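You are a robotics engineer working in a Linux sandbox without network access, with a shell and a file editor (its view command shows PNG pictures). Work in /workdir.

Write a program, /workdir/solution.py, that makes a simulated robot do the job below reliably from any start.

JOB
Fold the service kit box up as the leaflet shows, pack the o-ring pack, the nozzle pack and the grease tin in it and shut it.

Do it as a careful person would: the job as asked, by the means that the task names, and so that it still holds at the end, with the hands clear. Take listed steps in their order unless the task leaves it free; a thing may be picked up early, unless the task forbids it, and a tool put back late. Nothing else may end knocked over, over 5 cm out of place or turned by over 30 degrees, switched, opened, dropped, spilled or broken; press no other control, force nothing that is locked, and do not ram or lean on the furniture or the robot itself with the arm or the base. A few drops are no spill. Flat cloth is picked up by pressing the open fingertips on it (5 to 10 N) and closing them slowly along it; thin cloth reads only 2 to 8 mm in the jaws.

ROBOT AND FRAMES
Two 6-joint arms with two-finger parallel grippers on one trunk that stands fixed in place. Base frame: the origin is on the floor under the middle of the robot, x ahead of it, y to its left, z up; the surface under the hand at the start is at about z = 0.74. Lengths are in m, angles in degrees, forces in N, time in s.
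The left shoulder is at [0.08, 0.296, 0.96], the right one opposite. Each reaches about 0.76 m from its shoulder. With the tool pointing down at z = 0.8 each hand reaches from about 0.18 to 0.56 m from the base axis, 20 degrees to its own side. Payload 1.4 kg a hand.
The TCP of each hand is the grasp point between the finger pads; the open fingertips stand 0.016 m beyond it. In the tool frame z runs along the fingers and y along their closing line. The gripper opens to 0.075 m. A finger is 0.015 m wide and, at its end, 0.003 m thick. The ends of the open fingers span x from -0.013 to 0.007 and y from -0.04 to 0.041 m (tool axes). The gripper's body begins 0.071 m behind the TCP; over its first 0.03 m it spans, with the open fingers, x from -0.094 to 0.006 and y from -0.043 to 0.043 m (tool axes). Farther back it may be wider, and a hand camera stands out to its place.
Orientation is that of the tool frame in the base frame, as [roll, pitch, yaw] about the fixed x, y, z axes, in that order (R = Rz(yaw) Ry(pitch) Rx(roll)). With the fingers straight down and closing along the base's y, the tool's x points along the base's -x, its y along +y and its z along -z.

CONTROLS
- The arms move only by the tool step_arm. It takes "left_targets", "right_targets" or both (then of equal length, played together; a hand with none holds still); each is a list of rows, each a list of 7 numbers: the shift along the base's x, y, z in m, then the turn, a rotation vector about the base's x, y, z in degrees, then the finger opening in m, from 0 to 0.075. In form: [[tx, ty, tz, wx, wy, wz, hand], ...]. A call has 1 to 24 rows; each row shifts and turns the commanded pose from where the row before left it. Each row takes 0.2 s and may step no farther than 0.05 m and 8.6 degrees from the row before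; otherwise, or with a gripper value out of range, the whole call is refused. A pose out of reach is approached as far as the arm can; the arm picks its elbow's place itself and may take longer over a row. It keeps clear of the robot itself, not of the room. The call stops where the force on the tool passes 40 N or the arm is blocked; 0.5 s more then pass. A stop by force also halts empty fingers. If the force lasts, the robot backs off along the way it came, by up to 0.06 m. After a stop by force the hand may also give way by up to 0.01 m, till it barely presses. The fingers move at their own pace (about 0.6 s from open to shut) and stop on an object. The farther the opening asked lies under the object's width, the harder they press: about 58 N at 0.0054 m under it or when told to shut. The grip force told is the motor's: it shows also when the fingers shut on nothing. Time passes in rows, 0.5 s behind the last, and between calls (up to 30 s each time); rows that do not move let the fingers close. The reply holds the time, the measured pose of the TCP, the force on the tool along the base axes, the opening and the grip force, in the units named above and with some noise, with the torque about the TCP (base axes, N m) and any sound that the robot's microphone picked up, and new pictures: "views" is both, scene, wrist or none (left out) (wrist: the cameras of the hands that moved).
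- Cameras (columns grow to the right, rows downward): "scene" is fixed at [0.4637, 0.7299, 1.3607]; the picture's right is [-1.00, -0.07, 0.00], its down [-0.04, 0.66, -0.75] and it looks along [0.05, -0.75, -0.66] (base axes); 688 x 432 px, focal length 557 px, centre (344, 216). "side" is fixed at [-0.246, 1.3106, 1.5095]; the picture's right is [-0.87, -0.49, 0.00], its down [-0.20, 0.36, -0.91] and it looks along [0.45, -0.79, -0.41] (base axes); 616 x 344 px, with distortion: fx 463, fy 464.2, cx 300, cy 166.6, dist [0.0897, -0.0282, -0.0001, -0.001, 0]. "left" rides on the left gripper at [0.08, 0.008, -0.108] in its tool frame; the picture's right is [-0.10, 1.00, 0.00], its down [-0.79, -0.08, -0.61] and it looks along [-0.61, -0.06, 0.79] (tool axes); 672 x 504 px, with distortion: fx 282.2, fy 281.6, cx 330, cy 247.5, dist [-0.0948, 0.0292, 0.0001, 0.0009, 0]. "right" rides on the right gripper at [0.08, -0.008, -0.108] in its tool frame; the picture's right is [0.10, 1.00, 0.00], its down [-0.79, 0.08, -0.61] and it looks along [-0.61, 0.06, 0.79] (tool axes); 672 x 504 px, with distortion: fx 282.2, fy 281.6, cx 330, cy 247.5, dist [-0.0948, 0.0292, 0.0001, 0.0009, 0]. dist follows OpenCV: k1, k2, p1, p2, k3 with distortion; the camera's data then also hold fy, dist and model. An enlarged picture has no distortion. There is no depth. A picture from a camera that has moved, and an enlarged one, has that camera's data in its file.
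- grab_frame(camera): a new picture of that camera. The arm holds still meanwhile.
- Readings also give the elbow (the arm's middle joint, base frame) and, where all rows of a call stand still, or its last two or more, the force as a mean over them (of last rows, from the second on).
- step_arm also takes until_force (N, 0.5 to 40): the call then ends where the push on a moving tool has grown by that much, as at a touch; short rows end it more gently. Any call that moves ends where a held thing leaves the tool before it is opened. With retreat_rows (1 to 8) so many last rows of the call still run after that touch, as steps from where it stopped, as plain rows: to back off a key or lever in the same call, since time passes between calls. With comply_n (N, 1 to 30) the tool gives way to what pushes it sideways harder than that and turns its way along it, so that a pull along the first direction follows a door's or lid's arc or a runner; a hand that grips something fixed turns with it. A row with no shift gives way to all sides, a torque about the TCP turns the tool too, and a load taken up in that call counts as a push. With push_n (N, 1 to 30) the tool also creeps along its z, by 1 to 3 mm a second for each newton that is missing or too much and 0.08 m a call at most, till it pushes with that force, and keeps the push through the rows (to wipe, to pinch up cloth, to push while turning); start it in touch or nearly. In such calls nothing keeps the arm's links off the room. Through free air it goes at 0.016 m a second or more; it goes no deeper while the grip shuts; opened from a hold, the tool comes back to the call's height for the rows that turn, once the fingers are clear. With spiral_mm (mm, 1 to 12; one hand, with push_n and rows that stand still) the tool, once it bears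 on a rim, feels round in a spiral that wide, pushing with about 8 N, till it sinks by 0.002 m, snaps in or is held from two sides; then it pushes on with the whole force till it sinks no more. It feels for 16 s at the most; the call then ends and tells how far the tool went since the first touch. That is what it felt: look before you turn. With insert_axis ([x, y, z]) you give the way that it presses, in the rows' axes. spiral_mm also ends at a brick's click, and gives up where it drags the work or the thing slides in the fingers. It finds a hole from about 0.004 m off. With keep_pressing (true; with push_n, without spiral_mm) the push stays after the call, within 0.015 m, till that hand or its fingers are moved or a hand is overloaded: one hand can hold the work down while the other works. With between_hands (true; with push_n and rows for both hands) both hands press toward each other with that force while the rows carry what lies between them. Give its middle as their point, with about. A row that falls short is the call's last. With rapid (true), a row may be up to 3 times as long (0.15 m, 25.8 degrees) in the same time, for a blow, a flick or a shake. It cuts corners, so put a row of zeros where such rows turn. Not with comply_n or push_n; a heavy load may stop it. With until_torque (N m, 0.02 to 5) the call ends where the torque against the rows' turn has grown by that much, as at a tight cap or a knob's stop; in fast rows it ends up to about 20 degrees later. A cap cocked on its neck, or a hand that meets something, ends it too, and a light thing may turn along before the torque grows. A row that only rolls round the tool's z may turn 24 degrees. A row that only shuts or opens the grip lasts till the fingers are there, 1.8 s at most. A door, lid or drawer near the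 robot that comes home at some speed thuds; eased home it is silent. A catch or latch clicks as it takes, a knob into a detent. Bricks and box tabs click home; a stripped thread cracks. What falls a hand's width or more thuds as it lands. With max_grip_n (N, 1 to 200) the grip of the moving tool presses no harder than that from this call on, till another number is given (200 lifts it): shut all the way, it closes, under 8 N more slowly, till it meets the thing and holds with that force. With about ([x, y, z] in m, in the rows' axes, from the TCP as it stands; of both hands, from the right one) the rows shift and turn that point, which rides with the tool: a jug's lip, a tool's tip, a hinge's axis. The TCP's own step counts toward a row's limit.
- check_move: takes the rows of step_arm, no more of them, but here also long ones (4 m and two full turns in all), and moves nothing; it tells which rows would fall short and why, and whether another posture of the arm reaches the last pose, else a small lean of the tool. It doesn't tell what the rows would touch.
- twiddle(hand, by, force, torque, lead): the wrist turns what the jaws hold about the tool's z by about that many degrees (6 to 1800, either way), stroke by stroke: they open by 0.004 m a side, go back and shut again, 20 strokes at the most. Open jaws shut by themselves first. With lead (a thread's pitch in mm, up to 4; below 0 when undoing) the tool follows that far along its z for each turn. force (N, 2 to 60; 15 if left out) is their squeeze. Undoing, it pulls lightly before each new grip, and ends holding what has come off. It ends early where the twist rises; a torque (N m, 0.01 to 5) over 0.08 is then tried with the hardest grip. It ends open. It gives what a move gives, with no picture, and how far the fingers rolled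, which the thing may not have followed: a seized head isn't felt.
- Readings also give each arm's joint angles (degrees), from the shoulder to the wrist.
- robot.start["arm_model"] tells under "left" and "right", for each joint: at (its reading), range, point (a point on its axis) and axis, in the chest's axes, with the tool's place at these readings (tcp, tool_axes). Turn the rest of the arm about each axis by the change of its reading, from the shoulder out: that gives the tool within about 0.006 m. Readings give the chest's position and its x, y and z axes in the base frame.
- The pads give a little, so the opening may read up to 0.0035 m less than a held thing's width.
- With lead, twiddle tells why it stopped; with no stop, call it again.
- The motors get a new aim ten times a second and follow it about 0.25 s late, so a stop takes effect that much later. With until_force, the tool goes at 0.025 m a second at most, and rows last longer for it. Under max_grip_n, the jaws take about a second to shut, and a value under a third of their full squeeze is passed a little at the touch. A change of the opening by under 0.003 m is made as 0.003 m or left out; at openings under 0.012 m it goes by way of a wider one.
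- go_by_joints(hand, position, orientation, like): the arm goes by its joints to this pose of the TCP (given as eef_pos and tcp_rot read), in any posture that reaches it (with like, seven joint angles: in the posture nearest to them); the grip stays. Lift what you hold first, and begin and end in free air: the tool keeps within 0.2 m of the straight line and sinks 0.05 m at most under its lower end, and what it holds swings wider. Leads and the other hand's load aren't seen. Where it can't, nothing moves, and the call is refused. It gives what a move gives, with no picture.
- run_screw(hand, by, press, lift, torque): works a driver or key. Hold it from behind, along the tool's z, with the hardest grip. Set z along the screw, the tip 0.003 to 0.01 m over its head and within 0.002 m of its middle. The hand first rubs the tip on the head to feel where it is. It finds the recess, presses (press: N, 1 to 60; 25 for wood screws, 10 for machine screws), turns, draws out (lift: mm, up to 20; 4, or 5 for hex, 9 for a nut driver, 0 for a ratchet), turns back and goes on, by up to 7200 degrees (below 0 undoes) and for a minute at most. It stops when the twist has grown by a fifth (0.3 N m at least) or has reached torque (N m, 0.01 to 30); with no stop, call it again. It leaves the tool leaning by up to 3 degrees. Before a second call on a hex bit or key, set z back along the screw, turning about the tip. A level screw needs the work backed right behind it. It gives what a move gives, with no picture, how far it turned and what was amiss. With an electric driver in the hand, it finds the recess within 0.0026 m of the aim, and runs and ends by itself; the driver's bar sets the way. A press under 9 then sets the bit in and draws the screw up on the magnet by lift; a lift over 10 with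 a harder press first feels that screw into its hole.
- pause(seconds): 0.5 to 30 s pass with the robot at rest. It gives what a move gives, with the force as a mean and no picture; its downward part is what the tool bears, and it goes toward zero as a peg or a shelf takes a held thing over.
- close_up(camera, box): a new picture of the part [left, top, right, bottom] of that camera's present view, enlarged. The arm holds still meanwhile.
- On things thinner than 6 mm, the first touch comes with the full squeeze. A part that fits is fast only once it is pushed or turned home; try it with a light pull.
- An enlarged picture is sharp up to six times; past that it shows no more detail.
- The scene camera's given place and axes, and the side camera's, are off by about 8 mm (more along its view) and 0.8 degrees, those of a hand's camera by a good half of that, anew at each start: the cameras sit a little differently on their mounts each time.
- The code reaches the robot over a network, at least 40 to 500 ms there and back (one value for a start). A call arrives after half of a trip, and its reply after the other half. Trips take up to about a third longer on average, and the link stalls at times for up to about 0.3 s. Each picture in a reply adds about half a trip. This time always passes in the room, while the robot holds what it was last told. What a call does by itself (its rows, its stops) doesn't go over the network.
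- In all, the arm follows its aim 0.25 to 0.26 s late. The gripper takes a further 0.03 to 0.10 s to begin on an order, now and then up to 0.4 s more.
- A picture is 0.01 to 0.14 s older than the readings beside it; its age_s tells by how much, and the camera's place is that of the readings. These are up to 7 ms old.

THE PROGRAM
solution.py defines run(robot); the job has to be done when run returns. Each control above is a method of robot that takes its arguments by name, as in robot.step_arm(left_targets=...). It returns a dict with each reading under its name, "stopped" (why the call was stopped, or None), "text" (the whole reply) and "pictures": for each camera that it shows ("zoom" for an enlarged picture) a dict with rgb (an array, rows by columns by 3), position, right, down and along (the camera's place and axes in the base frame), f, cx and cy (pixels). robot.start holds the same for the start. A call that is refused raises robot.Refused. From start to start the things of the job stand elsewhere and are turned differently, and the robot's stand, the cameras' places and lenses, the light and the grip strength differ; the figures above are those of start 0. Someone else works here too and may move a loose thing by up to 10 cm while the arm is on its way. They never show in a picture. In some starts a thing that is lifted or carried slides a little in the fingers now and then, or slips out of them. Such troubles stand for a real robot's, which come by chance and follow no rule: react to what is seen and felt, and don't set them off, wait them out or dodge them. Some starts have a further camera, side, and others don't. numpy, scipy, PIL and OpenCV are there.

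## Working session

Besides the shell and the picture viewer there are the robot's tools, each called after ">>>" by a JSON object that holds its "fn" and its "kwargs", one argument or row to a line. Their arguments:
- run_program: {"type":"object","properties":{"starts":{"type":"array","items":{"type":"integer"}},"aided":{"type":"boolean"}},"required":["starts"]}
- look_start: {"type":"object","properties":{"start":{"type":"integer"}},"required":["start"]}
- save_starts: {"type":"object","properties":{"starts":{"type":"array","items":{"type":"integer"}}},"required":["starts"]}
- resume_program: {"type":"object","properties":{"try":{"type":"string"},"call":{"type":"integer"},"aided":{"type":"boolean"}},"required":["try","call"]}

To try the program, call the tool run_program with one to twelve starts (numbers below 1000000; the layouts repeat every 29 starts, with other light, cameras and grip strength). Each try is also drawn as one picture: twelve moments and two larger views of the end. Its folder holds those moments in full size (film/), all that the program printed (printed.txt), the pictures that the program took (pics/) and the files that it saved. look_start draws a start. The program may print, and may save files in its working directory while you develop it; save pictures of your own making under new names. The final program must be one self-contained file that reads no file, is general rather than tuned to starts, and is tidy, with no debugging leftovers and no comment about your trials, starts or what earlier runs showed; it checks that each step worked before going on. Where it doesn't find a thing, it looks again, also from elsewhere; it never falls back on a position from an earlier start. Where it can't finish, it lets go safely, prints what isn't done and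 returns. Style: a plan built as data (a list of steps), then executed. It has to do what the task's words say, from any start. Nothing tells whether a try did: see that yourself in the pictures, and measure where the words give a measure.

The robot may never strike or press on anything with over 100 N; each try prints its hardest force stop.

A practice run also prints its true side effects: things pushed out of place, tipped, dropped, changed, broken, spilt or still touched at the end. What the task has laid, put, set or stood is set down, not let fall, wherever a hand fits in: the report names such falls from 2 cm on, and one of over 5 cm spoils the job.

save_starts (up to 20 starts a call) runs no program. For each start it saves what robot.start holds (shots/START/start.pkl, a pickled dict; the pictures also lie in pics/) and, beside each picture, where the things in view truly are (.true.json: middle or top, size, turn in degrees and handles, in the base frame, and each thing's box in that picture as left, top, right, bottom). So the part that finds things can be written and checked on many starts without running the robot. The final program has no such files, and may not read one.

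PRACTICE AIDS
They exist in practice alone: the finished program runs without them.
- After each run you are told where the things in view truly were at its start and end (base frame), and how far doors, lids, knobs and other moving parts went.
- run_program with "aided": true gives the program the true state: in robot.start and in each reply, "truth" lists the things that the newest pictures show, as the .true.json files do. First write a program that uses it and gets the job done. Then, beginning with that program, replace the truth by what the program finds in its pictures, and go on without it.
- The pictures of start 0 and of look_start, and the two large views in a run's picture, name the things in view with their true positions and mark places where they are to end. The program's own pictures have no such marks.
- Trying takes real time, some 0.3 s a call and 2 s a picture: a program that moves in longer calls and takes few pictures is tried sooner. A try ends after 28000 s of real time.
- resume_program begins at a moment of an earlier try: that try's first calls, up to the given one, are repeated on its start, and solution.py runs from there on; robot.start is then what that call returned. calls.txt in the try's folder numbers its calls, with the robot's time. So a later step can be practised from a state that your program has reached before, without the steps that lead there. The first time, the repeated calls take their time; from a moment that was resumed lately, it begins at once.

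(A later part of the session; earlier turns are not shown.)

```bash
cd /workdir; cat src/work.py
```

```text
# ---------------------------------------------------------------- folding

PARK = {hand: pose(DOWN, [.27, .33 * s, .95]) for hand, s in SIGN.items()}
ENDS = {"front": -1, "back": 1}
UP = np.array([0, 0, 1.])


def leaning(roll=0, pitch=0, yaw=0):
    """Tool axes: fingers down, then pointing to the left by roll and ahead by pitch."""
    return rx(roll) @ ry(-pitch) @ rz(yaw) @ DOWN


class Folder:
    """The moves that fold the card. Places are in mm on the flat blank or in the box frame."""

    def __init__(self, rig, box):
        self.rig, self.arms, self.box = rig, rig.arms, box

    @property
    def frame(self):
        """The box frame, turned by quarters so that it runs with the base's axes."""
        return self.box.T @ pose(rz(-90 * round(yaw_of(self.box.T) / 90)))

    def way(self, R, point, opening, finger=0, push=(0, 0, 0), frame=None):
        """Waypoint with one fingertip (finger = 1 or -1 along the tool's y) or their middle at a point."""
        frame = self.frame if frame is None else frame
        tip = TIP + [0, finger * opening / 2, 0]
        return Way(frame @ pose(R, np.divide(point, 1000) - R @ tip), opening, self.frame[:3, :3] @ push)

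    def tip(self, hand, finger=0):
        arm = self.arms[hand]
        return apply(inv(self.frame) @ arm.T, TIP + [0, finger * arm.opening / 2, 0]) * 1000

    def wait(self, seconds):
        self.rig.take(self.rig.robot.pause(seconds=seconds))

    def rise(self, hand, height):
        """Waypoints that take a hand straight up till its fingertips are that high above the table."""
        arm = self.arms[hand]
        here = Way(arm.T, arm.grip)
        return [here, here.moved(UP * max(TABLE + height - apply(arm.T, TIP)[2], 0))]

    def approach(self, hand, way, height=.075, within=.0012):
        """Go over the box to a waypoint, and down to it."""
        above = way.moved(UP * max(TABLE + height - apply(way.T, TIP)[2], 0))
        self.rig.go(hand, *self.rise(hand, height), above, speed=.2)
        self.rig.reach(hand, way, speed=.08, within=within)

    def park(self, hand):
        self.rig.go(hand, *self.rise(hand, .09), Way(PARK[hand], OPEN), speed=.2)

    def hold(self, hand, x, y, lean=30, force=18, opening=.07):
        """Pin the card to the table with both fingertips, one behind the other."""
        R = leaning(-SIGN[hand] * lean, 0, -SIGN[hand] * 90)
        touch = 3 + 6.5 * sind(lean)
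        self.approach(hand, self.way(R, (x, y, touch + 9), opening), within=.002)
        self.rig.go(hand, self.way(R, (x, y, touch - 2), opening), self.way(R, (x, y, touch), opening, push=-force * UP), speed=.02)

    def pin(self, hand, x, y, lean=25, force=18, top=3):
        """Pin the card to the table with the shut fingers."""
        R = leaning(-SIGN[hand] * lean, 5)
        self.approach(hand, self.way(R, (x, y, top + 10), 0.), within=.002)
        self.rig.go(hand, self.way(R, (x, y, top - 1), 0.),
                    self.way(R, (x, y, top + 1), 0., push=force * np.array([0, -.18 * SIGN[hand], -1])), speed=.02)

    def carry(self, hand, target, lift=.006):
        """Take the box, which this hand grips, to another place on the table."""
        arm, middle = self.arms[hand], pose(None, (.058, 0, 0))
        grip = inv(self.box.T @ middle) @ arm.T
        d = difference(self.box.T @ middle, target @ middle)
        ways = [Way(shifted(self.box.T @ middle, d * t) @ grip, arm.grip) for t in np.linspace(0, 1, 10)]
        self.rig.go(hand, *[way.moved(UP * lift) for way in ways], ways[-1], speed=.08)
        self.box.T = arm.T @ inv(middle @ grip)
        self.box.T = pose(rz(yaw_of(self.box.T)), (*self.box.T[:2, 3], TABLE))

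    def let_go(self, hand):
        self.rig.go(hand, *self.rise(hand, .02), speed=.04)

    # The sides. A flap that lies flat gives a finger no way under it. So it is pinned, and the
    # rest of the blank is tilted about its crease, after which it stands up a little.

    def lift_edge(self, hand, hinge, span, push, top=50, opening=.06, rolls=(-6, 16)):
        """Lift an edge on this hand's side with a fingertip, about a crease that is pinned."""
        s = SIGN[hand]

        def on_edge(angle, push, out=0, up=0):
            R = leaning(s * np.interp(angle, (0, top), rolls), .25 * angle)
            point = (0, s * (hinge + span * cosd(angle) + out), span * sind(angle) + up)
            return self.way(R, point, opening, s, (0, -s * push * cosd(angle), -push * sind(angle) - 2 * (angle + up == 0)))

        self.approach(hand, on_edge(0, 0, 5, 8))
        self.rig.go(hand, on_edge(0, 0, 5, .1), on_edge(0, 0, 5), on_edge(0, 1), on_edge(0, push), speed=.02)
        self.say('in', hand, s)
        self.rig.go(hand, *[on_edge(a, push) for a in np.linspace(0, top, 11)[1:]], speed=.07)
        self.say('top',hand,s)
        self.wait(8)
        self.rig.go(hand, *[on_edge(a, .6 * push) for a in np.linspace(top, 15, 8)[1:]], on_edge(10, 0), on_edge(10, 0, 15, 1), speed=.07)

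    def prise(self, hand, hinge, span, behind, x=0, top=50, squeeze=11, press=13):
        """Bend up a flat flap on this hand's side: one fingertip pins the card behind the crease,
        the other bears on the flap's edge and lifts it as the hand rolls."""
        s = SIGN[hand]

        def astride(angle, press=0, gap=0, up=0, shut=False):
            reach, height = behind + span * cosd(angle) + gap, span * sind(angle) - 3
            R = leaning(s * np.degrees(np.arctan2(height, reach)), 4 + .2 * angle)
            way = self.way(R, (x, s * (hinge - behind), 3 + up), np.hypot(reach, height) / 1000, -s, -press * UP)
            way.opening *= not shut
            return way

        self.approach(hand, astride(0, 0, 6, 7))
        self.rig.go(hand, astride(0, 0, 6), astride(0, press, 6), speed=.02)
        self.say('down', hand, -s)
        self.rig.grip(hand, 0., max_grip_n=squeeze)
        self.say('in', hand, -s)
        self.rig.go(hand, *[astride(a, press, shut=True) for a in np.linspace(0, top / 2, 6)[1:]], speed=.04)
        self.say('half', hand, -s)
        self.rig.go(hand, *[astride(a, press, shut=True) for a in np.linspace(top / 2, top, 6)[1:]], speed=.04)
        self.say('top', hand, -s)
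        self.wait(4)
        self.rig.go(hand, *[astride(a, press, shut=True) for a in np.linspace(top, .45 * top, 6)[1:]], speed=.05)
        self.rig.go(hand, astride(.45 * top, 0), speed=.05)
        self.rig.grip(hand, OPEN, max_grip_n=200)

    def flap_frame(self, hand, flap, angles, still="floor"):
        """Frame on a flap's crease that runs with the base's axes if the flap lies flat on this hand's side."""
        point, axis = hinge_line(flap)
        x = SIGN[hand] * axis
        return self.box.bent(angles, still).frames()[flap] @ pose(np.c_[x, np.cross(UP, x), UP], point)

    def on_flap(self, hand, flap, angles, radius, pitch=0, opening=0., press=0, still="floor", along=0, push=(0, 0, 0)):
        """Waypoint in line with a flap, the card being bent to these angles."""
        s = SIGN[hand]
        return self.way(leaning(-s * 90, pitch), (along, s * radius, 0), opening, 0, push - press * UP,
                        self.flap_frame(hand, flap, angles, still))

    def on_side(self, hand, *args, **more):
        return self.on_flap(hand, hand + " side", *args, **more)

    def swing_side(self, hand, start, end, radius, pitch, press=0):
        angles = np.linspace(start, end, int(abs(end - start) / 9) + 2)[1:]
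        return self.rig.go(hand, *[self.on_side(hand, {hand + " side": a}, radius, pitch, 0., press) for a in angles], speed=.08)

    def take_flap(self, hand, flap, width, crease):
        """Slide a finger under a flap that stands up a little on a crease, and grip it."""
        s, opening = SIGN[hand], .014
        slope = max(38, self.box.angles[crease])
        R = leaning(s * (slope - 90))
        edge = apply(inv(self.frame) @ self.flap_frame(hand, flap, {}), (0, s * width / 1000, 0)) * 1000 - [0, 0, 1.5]
        depth = min((edge[2] + 1.5 - 4) / sind(slope) + 2, 20)
        under = edge + R[:, 2] * depth
        under[2] = max(under[2] - 2, 4)
        self.approach(hand, self.way(R, (0, edge[1] + s * 8, under[2]), opening, s))
        self.rig.go(hand, self.way(R, under, opening, s), speed=.02)
        self.rig.go(hand, self.on_flap(hand, flap, {crease: slope}, width - depth, 0, opening), speed=.03)
        self.rig.grip(hand, 0.)
        self.box.angles[crease] = slope
        return width - depth

    def take_side(self, hand):
        """Grip a side that stands up a little and raise it."""
        side = hand + " side"
        radius = self.take_flap(hand, side, 45.3, side)
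        self.swing_side(hand, self.box.angles[side], 105, radius, 0, 2)
        self.swing_side(hand, 105, 50, radius, 0)
        self.box.angles[side] = 50
        return radius

    def tilt_by_side(self, hand, radius):
        """Tilt the blank by the side that this hand grips, while the other side is pinned."""
        far = OTHER[hand] + " side"
        up = [self.on_side(hand, {far: a, hand + " side": 50 - .4 * a}, radius, 0, still=far) for a in range(0, 57, 7)]
        self.rig.go(hand, *up[1:], speed=.08)
        self.say('top',hand)
        self.wait(8)
        self.rig.go(hand, *up[:1:-1], speed=.08)
        self.let_go(OTHER[hand])
        self.rig.go(hand, up[0], speed=.08)

    def set_side(self, hand):
        """Bend a raised side well over, so that it springs back to upright."""
        side, radius, pitch = hand + " side", 22, 33
        angle = self.box.angles[side]
        self.rig.grip(hand, .016)
        self.rig.reach(hand, self.on_side(hand, {}, radius, pitch, .016))
        self.rig.grip(hand, 0.)
        self.swing_side(hand, angle, 141, radius, pitch, 3)
        self.wait(20)
        self.swing_side(hand, 141, 83, radius, pitch)
        self.box.angles[side] = 83
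        self.rig.grip(hand, .02)
        self.rig.go(hand, self.on_side(hand, {}, 60, pitch, .02))

    # The ears. A fresh crease is stiffer than the side's folded one, so it is first bent in the
    # grip; then the ear is swept round and pinched toward the side.

    def crease_ear(self, hand, end):
        s, e, ear = SIGN[hand], ENDS[end], f"{hand} {end} ear"

        def on_ear(angle, side, opening=0., height=26):
            frame = self.box.bent({ear: angle, hand + " side": side}).frames()[ear]
            return self.way(leaning(-s * 90, 13 * e), (e * 98, s * (86.5 + height), 1.5), opening, frame=frame)

        angle, side = self.box.angles[ear], self.box.angles[hand + " side"]
        self.approach(hand, on_ear(angle, side, .024), within=.002)
        self.rig.grip(hand, 0.)
        self.rig.go(hand, *[on_ear(a, 88) for a in np.linspace(angle, 68, 8)[1:]], on_ear(55, 88), on_ear(42, 86), speed=.08)
        self.rig.grip(hand, .02)
        self.box.angles[ear] = 32

    def set_ear(self, hand, end, over):
        s, e, ear = SIGN[hand], ENDS[end], f"{hand} {end} ear"
        hinge = np.array([e * 65.7, s * 86.5])
        finger = np.array([(x, -s * y, z - 16) for z, flare, thick in FINGER_SECTIONS for x in (flare, 6.5) for y in (0, thick)])
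        finger = np.vstack([np.linspace(a, b, 8) for a, b in zip(finger, finger[4:])])

        def behind(angle, push=0, clear=0):
            def by(angles, values):
                return np.interp(angle, angles, values)

            R = leaning(0, 12 if e > 0 else by((50, 100), (-13, 0)))
            along, ahead = np.array([e * cosd(angle), -s * sind(angle)]), np.array([-e * sind(angle), -s * cosd(angle)])
            corners = finger @ R.T
            front = (corners[corners[:, 2] < 16, :2] @ ahead).max()
            point = hinge + along * by((90, 130), (40, 33 + 3 * e)) - ahead * (1.5 + front + clear)
            gap = by((70, 105), (104, 88.5)) - s * point[1]
            return self.way(R, (*point, 27), gap / 1000, -s, (*ahead * push * by((40, 70, 100, 130), (0, 1, 1, 0)), 0))

        angle = self.box.angles[ear]
        self.approach(hand, behind(angle, clear=12), within=.002)
        self.rig.go(hand, *[behind(a, 1) for a in np.linspace(angle, over, 13)], speed=.04)
        self.wait(15)
        self.say("pinched", hand, -s)
        self.rig.go(hand, *[behind(a) for a in np.linspace(over, 78, 9)[1:]], speed=.05)
        self.box.angles[ear] = 92

    # The front, with the box turned so that it lies to the left.

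    def behind_front(self, angle, push=0, out=0):
        """The outer finger under or behind the front wall, the inner one high over the flap."""
        R = leaning(np.interp(angle, (40, 85), (-40, -50)))
        along, outward = np.array([0, cosd(angle), sind(angle)]), np.array([0, sind(angle), -cosd(angle)])
        face = np.array([0, 69.1, 1.5]) + 1.5 * outward
        corner = face + 47 * along
        point = face + 39 * along if angle > 50 else corner + R[:, 2] * min(10.5, (corner[2] - 4) / sind(50))
        return self.way(R, point + [0, out, 0], OPEN, 1, -push * outward)

    def raise_front(self):
        """Wedge the outer finger under the front wall and push it upright."""
        angle = self.box.angles["front wall"]
        self.approach("left", self.behind_front(angle, out=12))
        self.rig.go("left", *[self.behind_front(a, min(3.5, (a - angle) / 6)) for a in np.linspace(angle, 88, 13)], speed=.05)

    def over_front(self, angle, front=89):
        """The outer finger behind the upright front wall, the inner one on the inner wall."""
        top = min(angle, 90)
        frames = self.box.bent({"front wall": front, "wall top": top, "inner wall": angle - top}).frames()
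        inner = apply(inv(self.frame) @ frames["inner wall"], (-.152, 0, 0)) * 1000
        height = min(inner[2], 40)
        across = np.array([0, 70.6 + height * cosd(front), height]) - inner
        R = leaning(np.degrees(np.arctan2(across[2], across[1])))
        push = 0, np.interp(angle, (60, 95), (-3.5, -.5)), -np.interp(angle, (60, 90, 105, 180), (0, 4, 8, 6))
        return self.way(R, inner, np.linalg.norm(across) / 1000, -1, push)

    # The lid, which lies to the right.

    def behind_lid(self, lid, back=0, push=0, out=0):
        """The outer finger under or behind the lid, the inner one clear of its edge."""
        R = leaning(30)
        F = inv(self.frame) @ self.box.bent({"lid": lid, "back wall": back}).frames()["lid"]
        point = apply(F, (np.interp(lid + back, (60, 110), (.262, .245)), 0, 0)) * 1000
        if lid + back < 60:
            point = apply(F, (.2804, 0, 0)) * 1000 + R[:, 2] * 18
        return self.way(R, point - [0, out, 0], .06, -1, push * F[:3, 2])
```

```bash
cd /workdir; cat src/track.py; cat exp/dev.py
```

```text
# ---------------------------------------------------------------- fitting the card to pictures

def card_edges(spacing=3.):
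    """Points along the cut edges: panel, place on the flat blank, direction, outward normal."""
    outlines = [(name, PANELS[name][3]) for name in HINGES] + [("floor", SLOT), ("floor", mirrored(SLOT))]
    found = []
    for name, outline in outlines:
        creases = [other for other in HINGES if other == name or PANELS[other][0] == name]
        for a, b in zip(np.array(outline, float), np.roll(outline, -1, 0)):
            length = np.linalg.norm(b - a)
            along = (b - a) / length
            on_crease = any(abs(along @ PANELS[c][2]) > .99 and
                            abs((a - PANELS[c][1]) @ [along[1], -along[0]]) < 1.6 for c in creases)
            if length > 5 and not on_crease:
                for s in np.linspace(1.5, length - 1.5, int(length / spacing) + 1):
                    found.append((list(PANELS).index(name), *(a + s * along) / 1000, *along, -along[1], along[0]))
    found = np.array(found)
    flat = [np.c_[found[:, k:k + 2], np.zeros(len(found))] for k in (1, 3, 5)]
    return found[:, 0].astype(int), *flat


def carried_by(name):
    return [] if name == "floor" else [name] + carried_by(PANELS[name][0])


def half_planes(outline):
    hull = cv2.convexHull(np.float32(outline) / 1000, clockwise=False)[:, 0].astype(float)
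    d = np.roll(hull, -1, 0) - hull
    normals = np.c_[d[:, 1], -d[:, 0]] / np.linalg.norm(d, axis=1, keepdims=True)
    return normals, (normals * hull).sum(1)


EDGE_PANEL, EDGE_POINT, EDGE_ALONG, EDGE_OUT = card_edges()
CARRIED = np.array([[hinge in carried_by(name) for hinge in HINGES] for name in PANELS])
HULLS = [half_planes(PANELS[name][3]) for name in PANELS]


def covered(frames, eye, points, own):
    """Which points lie behind a panel other than their own."""
    hidden = np.zeros(len(points), bool)
    for k, (F, (normals, bounds)) in enumerate(zip(frames, HULLS)):
        e, p = apply(inv(F), eye), apply(inv(F), points)
        for level in (0, CARD):
            if abs(e[2] - level) > 1e-4:
                t = (level - e[2]) / np.where(np.abs(p[:, 2] - e[2]) < 1e-9, 1e-9, p[:, 2] - e[2])
                hit = e[:2] + t[:, None] * (p[:, :2] - e[:2])
                before = (t > 0) & ((1 - t) * np.linalg.norm(p - e, axis=1) > .002)
                hidden |= before & (own != k) & (hit @ normals.T < bounds + .0003).all(1)
    return hidden


def visible_edges(view, box):
    """Edge points of the faces that the camera sees: index, place, pixel, outward normal there."""
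    frames = np.array([F for F in map(box.frames().get, PANELS)])
    eye = view.T[:3, 3]
    upper = np.array([apply(inv(F), eye)[2] > CARD / 2 for F in frames])[EDGE_PANEL]
    R = frames[EDGE_PANEL, :3, :3]
    turn = lambda v: np.einsum("nij,nj->ni", R, v)
    P = turn(EDGE_POINT + np.outer(upper, [0, 0, CARD])) + frames[EDGE_PANEL, :3, 3]
    u = view.project(P)
    t = view.project(P + 1e-4 * turn(EDGE_ALONG)) - u
    n = np.c_[-t[:, 1], t[:, 0]] / (np.linalg.norm(t, axis=1, keepdims=True) + 1e-12)
    out = ((view.project(P + 1e-4 * turn(EDGE_OUT)) - u) * n).sum(1)
    n *= np.sign(out)[:, None]
    depth = (P - eye) @ view.T[:3, 2]
    slant = np.abs(out) * 1e4 * depth / view.f[0]
    k = np.flatnonzero(view.shows(u) & (depth > .03) & (slant > .12))
    k = k[~covered(frames, eye, P[k], EDGE_PANEL[k])]
    return k, P[k], u[k], n[k]


def find_edges(view, u, n, radius):
    """Where white card ends along each normal: offset in pixels and strength."""
    s = np.arange(-radius - 1, radius + 1.01, .5)
    line = u[:, None] + n[:, None] * s[None, :, None]
    white = view.sample(view.white, line)
    fall = (white[:, :-2] - white[:, 2:]) / (white[:, :-2] + .25) * view.shows(line[:, 1:-1], 0)
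    s = s[1:-1]
    j = np.clip((np.minimum(fall, .2 + .2 * fall) * np.exp(-(s / radius) ** 2)).argmax(1), 1, len(s) - 2)
    rows = np.arange(len(j))
    drop = white[:, :-2] - white[:, 2:]
    for _ in range(2):
        j = np.clip(j + np.sign(drop[rows, j + 1] - drop[rows, j - 1]).astype(int) *
                    (np.maximum(drop[rows, j + 1], drop[rows, j - 1]) > drop[rows, j]), 1, len(s) - 2)
    a, b, c = drop[rows, j - 1], drop[rows, j], drop[rows, j + 1]
    return s[j] + .25 * np.clip((a - c) / np.minimum(a - 2 * b + c, -1e-6), -2, 2), fall[rows, j]


def twisted(T, d, centre):
    R = rotvec(d[3:])
    return pose(R, centre + d[:3] - R @ centre) @ T


def fit_card(views, box, place, bends, cameras, radii):
    """Fit the card, and the cameras, to the edges in the views.

    place, bends and cameras are the spreads of the box's pose, of its creases and of each
    camera's pose; radii are the search widths of the rounds, in metres.
    """
    centre = box.T[:3, 3].copy()
    spread = np.r_[place, np.radians([bends.get(name, 0) for name in HINGES]), np.ravel(cameras)] + 1e-7
    x = np.zeros(len(spread))
    first, starts = box, [view.T for view in views]
    for radius in radii:
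        found = []
        for view in views:
            k, P, u, n = visible_edges(view, box)
            reach = float(np.clip(radius * view.f[0] / np.linalg.norm(centre - view.T[:3, 3]), 1.5, 45))
            offset, strength = find_edges(view, u, n, reach)
            local = np.einsum("nij,nj->ni", np.array([inv(F) for F in map(box.frames().get, PANELS)])[EDGE_PANEL[k]],
                              np.c_[P, np.ones(len(P))])
            good = strength > .06
            found.append((EDGE_PANEL[k][good], local[good], (u + n * offset[:, None])[good], n[good], reach))
        for _ in range(3):
            frames = box.frames()
            stack = np.array([frames[name] for name in PANELS])
            pivots = np.array([apply(frames[name], hinge_line(name)[0]) for name in HINGES])
            axes = np.array([frames[name][:3, :3] @ hinge_line(name)[1] for name in HINGES])
            H, g = np.diag(spread ** -2.), x / spread ** 2
            for i, (view, (panel, local, target, n, reach)) in enumerate(zip(views, found)):
                P = np.einsum("nij,nj->ni", stack[panel], local)[:, :3]
                u = view.project(P)
                r = ((u - target) * n).sum(1)
                G = np.stack([((view.project(P + e) - u) * n).sum(1) / 1e-5 for e in np.eye(3) * 1e-5], 1)
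                J = np.zeros((len(P), len(x)))
                J[:, :6] = np.c_[G, np.cross(P - centre, G)]
                J[:, 6:20] = np.einsum("nhi,ni->nh", np.cross(axes, P[:, None] - pivots), G) * CARRIED[panel]
                J[:, 20 + 6 * i:26 + 6 * i] = -J[:, :6]
                scale = max(.5, reach / 4)
                w = 1 / (1 + (r / scale) ** 2) ** 2 / (2.5 * scale) ** 2
                H += J.T @ (J * w[:, None])
                g += J.T @ (w * r)
            x -= np.linalg.solve(H, g)
            box = Box(twisted(first.T, x[:6], centre),
                      {name: first.angles[name] + np.degrees(x[6 + j]) for j, name in enumerate(HINGES)})
            for i, view in enumerate(views):
                view.T = twisted(starts[i], x[20 + 6 * i:26 + 6 * i], centre)
    box.spread = np.sqrt(np.diag(np.linalg.inv(H)))
    return box


def agreement(view, box):
    """Panel of each edge point in sight, and whether the picture has an edge there."""
    k, _, u, n = visible_edges(view, box)
    offset, strength = find_edges(view, u, n, 2)
    return EDGE_PANEL[k], (strength > .06) & (np.abs(offset) < 1)


# ---------------------------------------------------------------- calibration

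TIP_MARK = np.array([.0065, .0012, .012])


def tip_marks(opening):
    return np.array([TIP_MARK * [1, s, 1] + [0, s * opening / 2, 0] for s in (1, -1)])


def fingertips_in(view, mount, opening):
    """Pixels of the two fingertips in an enlarged picture of the hand's own camera."""
    red = cv2.GaussianBlur(view.rgb[..., 0].astype(np.float32), (0, 0), 1)
    rows, columns = np.indices(red.shape)
    found = []
    for mark in tip_marks(opening):
        u = view.project(mark, mount)
        mm = view.f[0] * .001 / np.linalg.norm(mark - mount[:3, 3])
        near = np.hypot(columns - u[0], rows - u[1]) < 18 * mm
        dark = np.percentile(red[near], 4)
        light = np.percentile(red[near & (red > dark + 40)], 25) if (red[near] > dark + 40).any() else dark
        count, labels, stats, _ = cv2.connectedComponentsWithStats((near & (red < (dark + light) / 2)).astype(np.uint8))
        if count < 2:
            return None
        y, x = np.nonzero(labels == 1 + stats[1:, cv2.CC_STAT_AREA].argmax())
        end = y < y.min() + 2.5 * mm
        if np.ptp(x[end]) > 7 * mm or np.hypot(x[end].mean() - u[0], y.min() - u[1]) > 15 * mm:
            return None
        found.append([x[end].mean(), y[end].mean()])
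    return np.array(found)


def calibrate(arms, looks, tips, box):
    """Fit each arm's joint offsets, base and camera mount to its views of the blank.

    looks: per hand, (joints, sides, camera pose in the box frame); tips: per hand,
    (view, opening, pixels). Gives the blank's pose and the misfit of each look.
    """
    spread = np.r_[np.radians([1.5] * 6), [.006] * 3, np.radians([.8] * 3), [.004] * 3, np.radians([.4] * 3),
                   [.001] * 3, np.radians([.2] * 3)]
    shoulder = {hand: arm.chain.points[1] for hand, arm in arms.items()}

    def misfits(x):
        T = twisted(box.T, np.array([x[0], x[1], 0, 0, 0, x[2]]), box.T[:3, 3])
        seen, pixels = [], []
        for (hand, arm), p in zip(arms.items(), x[3:].reshape(len(arms), -1) * spread):
            arm.offsets = p[:6]
            arm.base = twisted(np.eye(4), p[6:12], shoulder[hand])
            arm.mount = arm.told_mount @ shifted(np.eye(4), p[12:18])
            arm.flange = shifted(np.eye(4), p[18:])
            for q, side, camera in looks[hand]:
                seen.append(difference(arm.true_pose(q, side), T @ camera @ inv(arm.mount)) / np.repeat([.0005, .002], 3))
            for view, opening, found in tips[hand]:
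                pixels.append((view.project(tip_marks(opening), arm.mount) - found).ravel() / (view.f[0] * .001))
        return T, np.array(seen), np.ravel(pixels)

    def residuals(x):
        _, seen, pixels = misfits(x)
        return np.r_[(seen / (1 + (seen / 3) ** 2) ** .25).ravel(), pixels, x[3:], x[:3] / [.05, .05, .2]]

    x = least_squares(residuals, np.zeros(3 + len(arms) * len(spread)), x_scale="jac", max_nfev=12).x
    T, seen, _ = misfits(x)
    return Box(T), np.linalg.norm(seen[:, :3], axis=1) * .0005

import pickle
np.set_printoptions(precision=1,suppress=True,linewidth=200)
TRUTH={'front wall':'front wall','wall top':'wall top','inner wall':'inner wall','back wall':'back wall','lid':'lid'}
def truth_angles(reply):
    out={}
    for t in reply.get('truth',[]):
        if 'now' in t and t['name'].startswith('service kit box '):
            n=t['name'][16:].replace('lid wing','wing')
            out[n if n in HINGES else 'tuck' if ('flap' in n or 'tuck' in n) else n]=t['now']
    return out
def truth_box(truth):
    T={t['name']:t for t in truth}; A=[];B=[]
    ref={'':(0,0),' left front ear':(-94.3,109),' right front ear':(-94.3,-109),' left side':(0,109.2),' right side':(0,-109.2),' inner wall':(-143.1,0),' front wall':(-91.9,0),' wall top':(-117.7,0),' back wall':(91.9,0),' left back ear':(91.1,109),' right back ear':(91.1,-109),' lid':(178.3,0),' left lid wing':(181.1,98.8),' right lid wing':(181.1,-98.8)}
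    for k,p in ref.items():
        if 'service kit box'+k in T: A.append(complex(*p)/1000); B.append(complex(*T['service kit box'+k]['centre'][:2]))
    A,B=np.array(A),np.array(B); r=((B-B.mean())*np.conj(A-A.mean())).sum(); r/=abs(r); c=B.mean()-r*A.mean()
    return pose(rz(np.degrees(np.angle(r))),[c.real,c.imag,.74])
def overlay(view,box,name=None):
    im=np.ascontiguousarray(view.rgb[...,::-1]); k,P,u,n=visible_edges(view,box); ok=agreement(view,box)[1]
    im[view.hidden>0]=im[view.hidden>0]//2+np.uint8([60,0,0])
    for p,o in zip(u,ok): cv2.circle(im,(int(p[0]*16),int(p[1]*16)),16,(0,200,0) if o else (0,0,255),-1,cv2.LINE_AA,4)
    if name: cv2.imwrite(name,im)
    return im

import os
def tool(z,y):
    z=unit(z); x=unit(np.cross(y,z)); return np.c_[x,np.cross(z,x),z]
def at_tip(R,p,local=TIP): return pose(R,np.asarray(p)-R@local)
class Count:
    def __init__(s,robot,n=0): s.robot=robot; s.n=n; s.start=robot.start; s.Refused=robot.Refused
    def __getattr__(s,k):
        f=getattr(s.robot,k)
        def g(**kw):
            s.n+=1; r=f(**kw)
            extra=[l[:170] for l in r['text'].split('\n') if not l.startswith(('time','left_','right_','chest','left joints','right joints')) and 'times; it has' not in l and l.strip() and l!='taken' and not l.startswith('stops so far')]
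            if extra: print('  call',s.n,extra)
            return r
        return g
def save(name,rig,*more):
    import sys,types
    m=types.ModuleType(__name__); m.__dict__.update(globals()); sys.modules[__name__]=m
    r=rig.robot; rig.robot=None; rep=rig.reply; rig.reply=None
    pickle.dump((r.n,rig,more),open(f'ck_{name}.pkl','wb')); rig.robot=r; rig.reply=rep; print('checkpoint',name,'call',r.n)
class U(pickle.Unpickler):
    def find_class(s,m,n): return globals()[n] if n in globals() and not m.startswith(('numpy','scipy','builtins')) else super().find_class(m,n)
def load(path,robot):
    n,rig,more=U(open('/workdir/runs/'+path,'rb')).load(); rig.robot=Count(robot,n); rig.reply=robot.start
    for a in rig.arms.values(): a.push=getattr(a,'push',np.zeros(3))
    return (rig,)+more
def dev_calibrate(robot):
    rig=Rig(Count(robot)); box=Box(truth_box(robot.start['truth'])); rig.move({h:[Way(PARK[h])] for h in HANDS},.15)
    looks={h:[] for h in HANDS}; tips={h:[] for h in HANDS}
    for h,s in zip(HANDS,(1,-1)):
        a=rig.arms[h]
        for p,yaw,tx,ty in (((0,110,70),0,-35,-5),((0,60,90),0,25,-5),((40,30,130),0,0,0),((-25,0,45),0,0,0),((0,60,70),-80,0,-10),((-90,30,60),0,0,-30),((-60,90,80),30,-10,0)):
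            T=at_tip(box.T[:3,:3]@rx(s*tx)@ry(ty)@rz(s*yaw)@DOWN,box.at(p[0],s*p[1],p[2]))
            try: rig.go(h,Way(T),speed=.15)
            except Unreachable as e: print(e); continue
            v=View(rig.robot.grab_frame(camera=h)['pictures'][h])
            fit_card([v],box,np.zeros(6),{},[[.015]*3+[.07]*3],[.03,.02,.012,.006,.003,.0015,.001])
            ok=agreement(v,box)[1]
            if ok.mean()>.6: looks[h].append((a.q,a.side,inv(box.T)@v.T))
            if p[2]==45:
                z=View(rig.robot.close_up(camera=h,box=[210,150,450,330])['pictures']['zoom']); f=fingertips_in(z,a.mount,a.opening)
                if f is not None: tips[h].append((z,a.opening,f))
        rig.go(h,Way(PARK[h]),speed=.15)
    box,m=calibrate(rig.arms,looks,tips,box); print('calib',[len(t) for t in tips.values()],m*1000,difference(box.T,truth_box(robot.start['truth']))*1000)
    return rig,box
def zoom(rig,cam,p,half,view=None):
    v=view or rig.fixed[cam]; u=v.project(p); w=half*v.f[0]/np.linalg.norm(p-v.T[:3,3]); h=w*v.size[1]/v.size[0]
    u=np.clip(u,[w,h],v.size-[w,h])
    return rig.robot.close_up(camera=cam,box=[int(u[0]-w),int(u[1]-h),int(u[0]+w),int(u[1]+h)])
def status(rig,box,tag,r=None):
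    out=tag
    for h in HANDS:
        a=rig.arms[h]; p=apply(inv(box.T),apply(a.T,TIP))*1000
        if p[2]<150: out+=f' {h[0]}{p} o{a.opening*1000:.1f} F{box.T[:3,:3].T@a.force}'
    if r is not None and 'truth' in r:
        ang={k:v for k,v in truth_angles(r).items() if abs(v)>.9}; b=[t for t in r['truth'] if t['name']=='service kit box']
        out+=f' {ang}'+(f" box{apply(inv(box.T),b[0]['centre'])*1000} yaw{b[0]['yaw']} tilt{b[0].get('tilt')}" if b else '')
    print(out)
def handzoom(rig,h,p,half=.04):
    v=View(rig.robot.start['pictures'][h]) if False else None
    a=rig.arms[h]; v=View(dict(rgb=np.zeros((504,672,3),np.uint8),f=282.2,cx=330,cy=247.5,position=[0,0,0],right=[1,0,0],down=[0,1,0],along=[0,0,1]),a.camera)
    return zoom(rig,h,p,half,v)
def load_of(arm):
    qa=arm.chain.ik(arm.aim,arm.q)[0]; J=arm.chain.jacobian(arm.q)[1]
    tau=(qa-arm.q-arm.lead(arm.q,arm.side))*arm.STIFFNESS; w=1/(arm.FRICTION*arm.STIFFNESS)
    return np.linalg.lstsq(J[:3].T*w[:,None],tau*w,rcond=None)[0]
def st(rig,box,tag,h,F=TIP,cam=None):
    a=rig.arms[h]; r=rig.robot.grab_frame(camera=cam) if cam else None
    Tb=inv(box.T)@a.T; out=f'{tag} {apply(Tb,F)*1000} z{Tb[:3,2]*100} F{box.T[:3,:3].T@load_of(a)} o{a.opening*1000:.1f}'
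    if r:
        out+=' '+' '.join(f'{k}={v}' for k,v in truth_angles(r).items() if abs(v)>.9)
        b=[t for t in r['truth'] if t['name']=='service kit box']
        if b: out+=f" box{apply(inv(box.T),b[0]['centre'])*1000} {b[0]['yaw']} t{b[0].get('tilt')}"
    print(out); return r
def tbox(rig,box,cam='scene',off=None):
    r=rig.robot.grab_frame(camera=cam); t={x['name']:x for x in r['truth']}
    b=t['service kit box']; ax=[t[k]['axis'] for k in t if k.endswith(('front wall',)) and 'axis' in t[k]]
    yaw=np.degrees(np.arctan2(-ax[0][0],ax[0][1])) if ax else b['yaw']+90
    yaw=(yaw-yaw_of(box.T)+90)%180-90+yaw_of(box.T)
    T=pose(rz(yaw),[b['centre'][0]-.0049,b['centre'][1],.74])
    return Box(T,box.angles|truth_angles(r))

def torque_of(arm):
    qa=arm.chain.ik(arm.aim,arm.q)[0]; J=arm.chain.jacobian(arm.q)[1]
    tau=(qa-arm.q-arm.lead(arm.q,arm.side))*arm.STIFFNESS
    return np.linalg.solve(J.T,tau)
def angs(rig,cam='scene'): return {k:v for k,v in truth_angles(rig.robot.grab_frame(camera=cam)).items() if abs(v)>.9}

def W(R,p,op,finger=0,push=(0,0,0),depth=0):
    return Way(pose(R,np.asarray(p)-R@[0,finger*op/2,.016-depth]),op,push)
def pad(arm,finger): return np.array([0,finger*arm.opening/2,.016])
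def rep(rig,box,tag,h,finger=0,cam='scene'):
    return st(rig,box,tag,h,pad(rig.arms[h],finger),cam)

def tlook(self,tag=None):
    b=tbox(self.rig,self.box); self.box=b
    if tag: print(tag,f'box{b.T[:2,3]*1000} {np.degrees(logrot(b.T[:3,:3])[2]):.1f}',short(b.angles))
def short(a): return ' '.join(''.join(w[0] for w in k.split()).upper()+f'={v:.0f}' for k,v in a.items() if abs(v)>2.5)
def say(self,tag,h=None,finger=0,cam='scene'):
    if globals().get('DRY'): return rep(None,None,tag)
    r=self.rig.robot.grab_frame(camera=cam); out=tag; box=self.box
    if h:
        a=self.rig.arms[h]; out+=f' {apply(inv(self.frame)@a.T,pad(a,finger))*1000} F{self.frame[:3,:3].T@load_of(a)} o{a.opening*1000:.1f}'
    b=[t for t in r['truth'] if t['name']=='service kit box']
    print(out,short(truth_angles(r)),f"box{apply(inv(self.frame),np.array(b[0]['centre'])-[.0049,0,0])*1000-[0,0,1.5]} {b[0]['yaw']+90:.0f} t{b[0].get('tilt')}" if b else '')
Folder.look=tlook; Folder.say=say

def dev_shift(f,hand,c,yaw,to,width):
    rig=f.rig; turn=(yaw+90)%180-90
    a=W(leaning(0,0,turn),[c[0]-.0049,c[1],.745],.07); b=W(leaning(0,0,0),[*to,.745],0.)
    f.approach(hand,a,within=.002); rig.grip(hand,0.,max_grip_n=20); print('grip',rig.arms[hand].opening)
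    f.approach(hand,b,within=.002); rig.grip(hand,.07,max_grip_n=200); rig.go(hand,*f.rise(hand,.08))
```

```bash
cd /workdir; for f in e18 e19 e22 e28 e29 e32 e33; do echo "#### $f"; cat exp/$f.py; done; echo; cat tmp/dry.py; cat tmp/w1.py; cat tmp/lib.py
```

```text
#### e18
def run(robot):
    rig,box=load('010_start2/ck_cal.pkl',robot); f=Folder(rig,box)
    f.hold('right',0,-112,20); f.say('hold','right')
    f.tilt_by_edge('left'); f.let_go('right'); f.park('right'); f.say('tilted'); f.box.angles['right side']=15; f.look('look')
    f.park('left')
    r=f.take_side('right'); f.say(f'taken {r:.1f}','right')
    f.hold('left',0,112,20); f.say('hold','left')
    f.tilt_by_side('right',r); f.say('tilted','right'); f.park('left')
    f.set_side('right'); f.park('right'); f.say('set'); f.box.angles['left side']=20; f.look('look')
    r=f.take_side('left'); f.say(f'taken {r:.1f}','left'); f.set_side('left'); f.park('left'); f.say('set'); f.look('look')
    save('sides',rig,f.box)
    f.hold('right',0,-55); f.say('hold','right')
    for end in ('front','back'):
        f.set_ear('left',end,155); f.say(end)
    f.park('left'); f.let_go('right'); f.park('right'); f.look('look')
    save('ears',rig,f.box)
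#### e19
def run(robot):
    rig,box=load('026_start2/ck_sides.pkl',robot); f=Folder(rig,box)
    for h in HANDS:
      for end,x in (('front',60),('back',-15)):
            f.hold(OTHER[h],x,-55*SIGN[h]); f.crease_ear(h,end); f.say('creased')
            f.set_ear(h,end,155); f.say(end)
            rig.go(h,*f.rise(h,.1)); f.let_go(OTHER[h]); f.park(h); f.look('look')
    f.park('left'); save('ears',rig,f.box)
#### e22
def run(robot):
    rig,box=load('028_start2/ck_ears.pkl',robot); f=Folder(rig,box)
    dev_shift(f,'left',(.488,.232),-163,(.50,.30),45)
    dev_shift(f,'right',(.469,-.18),25,(.44,-.30),36)
    dev_shift(f,'right',(.334,-.26),0,(.31,-.30),47); f.park('right')
    f.approach('left',f.on_side('left',{},20,0,.02)); rig.grip('left',0.); f.swing_side('left',83,100,20,0)
    f.carry('left',pose(rz(-90),(.40,.058,.74))); f.say('turned','left'); rig.grip('left',.02); f.park('left'); f.look('look')
    save('turned',rig,f.box)
    f.pin('right',0,0); f.say('pin','right')
    f.lift_edge('left',69.1,94.7,9); f.say('lifted'); f.park('left'); f.park('right'); f.look('look')
    save('lifted',rig,f.box)
#### e28
def run(robot):
    rig,box=load('032_start2/ck_lifted.pkl',robot); f=Folder(rig,box)
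    f.pin('right',0,-25,35); f.say('pin','right')
    r=f.take_flap('left','inner wall',42.9,'front wall'); f.say(f'taken {r}','left')
    rig.go('left',*[f.on_flap('left','inner wall',{'front wall':a},r,0,0.,1) for a in np.linspace(38,85,7)[1:]],speed=.06); f.say('up','left')
    f.box.angles['front wall']=85
    rig.grip('left',.014)
    rig.reach('left',f.on_flap('left','wall top',{},2.5,0,.014),speed=.04); f.say('deep','left')
    rig.grip('left',0.); f.say('shut','left'); handzoom(rig,'left',f.box.at(-69,-0,45),.04)
    def on(t,press=0,op=0.): return f.on_flap('left','wall top',{'front wall':max(85-t,3),'wall top':t},2.5,0,op,press)
    for a,b in ((0,40),(40,82),(82,105),(105,125)):
        rig.go('left',*[on(t,np.interp(t,(0,20),(0,5))) for t in np.linspace(a,b,6)[1:]],speed=.05); f.say(f't{b}','left')
        if b==82: f.park('right')
        if b in(82,125): handzoom(rig,'left',f.box.at(-114,0,5),.04)
    f.wait(15)
    rig.go('left',*[on(t,2) for t in np.linspace(125,70,7)[1:]],speed=.06); rig.grip('left',.03); f.say('let','left')
    rig.go('left',*f.rise('left',.09)); f.look('look')
    save('rolled',rig,f.box)
#### e29
def run(robot):
    rig,box=load('041_start2/ck_rolled.pkl',robot); f=Folder(rig,box)
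    f.pin('right',0,-25,35)
    f.raise_front(); f.say('raised','left',1)
    rig.go('left',f.over_front(48),speed=.03); f.say('over','left',1)
    _go=rig.go
    def go(h,w,**k):
        r=_go(h,w,**k); f.say(f'  push{w.push} want{apply(inv(f.frame)@w.T,TIP+[0,w.opening/2,0])*1000} o{w.opening*1000:.0f}','left',1); return r
    rig.go=go
    rig.follow('left',[f.over_front(t) for t in (55,70,85,95,105,115,130,145,160,172)],.03)
    del rig.go
    rig.grip('left',0.); f.say('pinched','left',1); handzoom(rig,'left',f.box.at(-60,-50,20),.06)
    save('pinched',rig,f.box)
#### e32
def run(robot):
    rig,box=load('045_start2/ck_pinched.pkl',robot); f=Folder(rig,box)
    print(robot.start['left_grip_force'])
    def at(z,op,push=0,roll=0): return f.way(leaning(roll),(0,71,z),op,1,(0,0,-push))
    for z in (9,6,6,6):
        op=rig.arms['left'].opening+.008
        rig.grip('left',op); 
        rig.go('left',at(z,op,1),speed=.02); f.say('loose','left',1)
        rig.grip('left',0.); f.say(f'grip {rig.reply["left_grip_force"]}','left',1)
    handzoom(rig,'left',f.box.at(-60,-50,10),.04)
    rig.grip('left',.04); f.say('open','left',1)
    save('locked',rig,f.box)
#### e33
def run(robot):
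    rig,box=load('047_start2/ck_tray.pkl',robot); f=Folder(rig,box)
    f.pin('left',-15,-101,18); f.say('pin','left')
    f.lift_edge('right',114,166.4,7,38,.04,(-8,6)); f.say('lifted')
    f.pin('left',0,66,35,15,48); f.say('pin','left'); f.look('look')
    a=f.box.angles['lid']
    f.approach('right',f.behind_lid(a,out=20),within=.003); rig.go('right',f.behind_lid(a),speed=.04)
    for lo,hi in ((a,60),(60,100),(100,139)):
        rig.go('right',*[f.behind_lid(t,0,1.6) for t in np.linspace(lo,hi,6)[1:]],speed=.08); f.say(f'lid{hi}','right',-1)
    for n,w in ((1,20),(2,30),(4,30)):
        rig.go('right',*[f.behind_lid(t,0,1.6) for t in (110,125,139)][2 if n==1 else 0:],speed=.08)
        for _ in range(n): f.wait(w)
        f.say(f'held {n*w}','right',-1)
        rig.go('right',*[f.behind_lid(t) for t in (125,110,95,80,70)],speed=.08); f.wait(3); f.say('rest')
    save('lid',rig,f.box)

"""Offline dry run: python dry.py exp/eNN.py  (kinematics and clearances only)"""
import sys
from lib import *
import _all as A
from scipy.spatial import ConvexHull
def hull(part):
    h=ConvexHull(part); e={tuple(sorted((a,b))) for s in h.simplices for a,b in ((s[0],s[1]),(s[1],s[2]),(s[0],s[2]))}
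    pts=np.vstack([np.linspace(part[a],part[b],int(np.linalg.norm(part[a]-part[b])/.012)+2) for a,b in e])
    return h.equations,pts,part.mean(0),np.linalg.norm(part-part.mean(0),axis=1).max()
def gap(a,b):
    if np.linalg.norm(a[2]-b[2])>a[3]+b[3]+.03: return .03
    return min((b[1]@a[0][:,:3].T+a[0][:,3]).max(1).min(),(a[1]@b[0][:,:3].T+b[0][:,3]).max(1).min())
NAMES=['rail','body','stalk','cam']+['f+']*4+['b+']+['f-']*4+['b-']+['upper','fore','wrist','w2']
LOG={}
def note(k,v,what):
    if k not in LOG or v<LOG[k][0]: LOG[k]=(v,what)
def check(rig):
    P={h:arm_parts(a) for h,a in rig.arms.items()}; H={h:[hull(p) for p in P[h]] for h in P}
    for i,a in enumerate(H['left']):
        for j,b in enumerate(H['right']): note('arms',gap(a,b),NAMES[i]+'/'+NAMES[j])
    for h in P:
        for n,p in zip(NAMES,P[h]):
            if n[0]!='f' or n=='fore': note('table',p[:,2].min()-TABLE,h+n)
            if n not in('upper','fore'):
                s=hull(p)[1]; d=np.hypot(np.maximum(s[:,0]-.145,0),np.maximum(s[:,2]-.83,0))
                note('board',d.min()-(.022 if n not in('cam','stalk') else .005),h+n)
        a=rig.arms[h]; room=np.degrees(np.minimum(a.q-a.chain.limits[:,0],a.chain.limits[:,1]-a.q)); note('joint '+h,room.min()/1000,room.argmin()+1)
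class Robot:
    Refused=Exception
    def __init__(s,start=None): s.start=start
    def pause(s,**k): return dict(text='',stopped=None)
    def grab_frame(s,**k): return dict(text='',stopped=None,truth=[])
def move(self,paths,speed=.1,**o):
    dense={h:self.arms[h].steps_along(w,speed) for h,w in paths.items()}
    plans={h:self.arms[h].rows_along(w) for h,w in dense.items()}
    n=max(map(len,dense.values()))
    for k in range(n):
        for h,d in dense.items():
            a=self.arms[h]; w=d[min(k,len(d)-1)]; a.side=np.zeros(6); a.q=a.joints_for(w.T,a.q); a.opening=a.grip=w.opening; a.push=w.push
        if k%3==0 or k==n-1: check(self)
    for h in paths: self.arms[h].aim=plans[h][1][0]
    A.CLOCK=getattr(A,'CLOCK',0)+n*.2+1.2
    return True
def grip(self,h,o,**k): self.arms[h].opening=self.arms[h].grip=o
def rep(rig,box,tag,*a,**k):
    print(tag,' '.join(f'{k}={v*1000:.0f}({w})' for k,(v,w) in LOG.items() if v<(.012 if k[0]=='j' else .025))); LOG.clear()
A.Rig.reset=lambda s,h,T:None; A.Rig.take=lambda s,r:r; A.Rig.move=move; A.Rig.grip=grip; A.rep=rep; A.save=lambda *a:None; A.zoom=lambda *a:None; A.handzoom=A.zoom; A.tbox=lambda rig,box,*a,**k:box; A.DRY=True
if hasattr(A,'Folder'): A.Folder.look=lambda self,*a,**k:None
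if __name__=='__main__':
    exec(open('/workdir/'+sys.argv[1]).read(),A.__dict__); A.run(Robot()); rep(None,None,'end'); print('time',A.CLOCK)
import sys; sys.argv=['x']
from dry import *
exec(open('/workdir/exp/dev.py').read(),A.__dict__) if not hasattr(A,'load') else None
rig,box=A.load('047_start2/ck_tray.pkl',Robot()); f=A.Folder(rig,box); arm=rig.arms['right']
print(np.degrees(arm.chain.limits))
def on_wing(box,hand,angle,back,tilt=0,r=28,X=212):
    s=SIGN[hand]; F=box.bent({hand+' wing':angle,'back wall':back}).frames()[hand+' wing']
    z=np.array([-cosd(tilt),-s*sind(tilt),0]); x=np.array([sind(tilt),-s*cosd(tilt),0]); R=np.c_[x,np.cross(z,x),z]
    return F@pose(R,np.array([X,s*(82+r),1.5])/1000-R@TIP)
for x0,y0 in((.38,.05),(.44,.05),(.38,.10)):
  b=A.Box(pose(rz(-90),(x0,y0,.74)))
  for hand in HANDS:
    for back in (25,45,70):
        out=f'{x0} {y0} {hand} {back}: '; q=arm.q
        for ang in (0,20,50,90,130,150,160):
            T=on_wing(b,hand,ang,back,10*(ang>100))
            best=None
            for q0 in (q,arm.q,arm.q+[.5,0,0,0,-1,1.5],arm.q+[.5,0,0,0,1,-1.5]):
                qq,e=arm.chain.ik(T,q0)
                if best is None or e<best[1]-1e-4: best=qq,e
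            q,e=best; room=np.degrees(np.minimum(q-arm.chain.limits[:,0],arm.chain.limits[:,1]-q))
            out+=f' {ang}:'+(f'X{e*1000:.0f}' if e>3e-4 else f'{room.min():.0f}')+f'(J{room.argmin()+1},{np.degrees(q[5]):.0f})'
        print(out)
import sys,os,glob,json
_src=''.join(open('/workdir/'+f).read() for f in ['src/kin.py','src/card.py','src/vision.py','src/motion.py','src/body.py','src/track.py']+[f for f in ['src/find.py','src/work.py','src/task.py'] if os.path.exists('/workdir/'+f)]+['exp/dev.py'])
open('/workdir/tmp/_all.py','w').write(_src)
sys.path.insert(0,'/workdir/tmp')
from _all import *
```

```bash
cd /workdir; ls runs/047_start2 runs/047_start2/pics runs/048_start2; ls start0/pics
```

```text
runs/047_start2:
calls.txt
ck_lid.pkl
ck_tray.pkl
film
film.png
pics
printed.txt
solution.py

runs/047_start2/pics:
488_scene.json
488_scene.png
493_scene.json
493_scene.png
498_scene.json
498_scene.png
502_scene.json
502_scene.png
504_scene.json
504_scene.png
507_scene.json
507_scene.png
514_scene.json
514_scene.png
515_scene.json
515_scene.png
519_scene.json
519_scene.png
521_scene.json
521_scene.png
523_scene.json
523_scene.png
526_scene.json
526_scene.png
529_scene.json
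529_scene.png
534_scene.json
534_scene.png
537_scene.json
537_scene.png
545_scene.json
545_scene.png
548_scene.json
548_scene.png

runs/048_start2:
calls.txt
ck_lid.pkl
film
film.png
pics
printed.txt
solution.py
000_left.json
000_left.png
000_right.json
000_right.png
000_scene.json
000_scene.png
000_side.json
000_side.png
```

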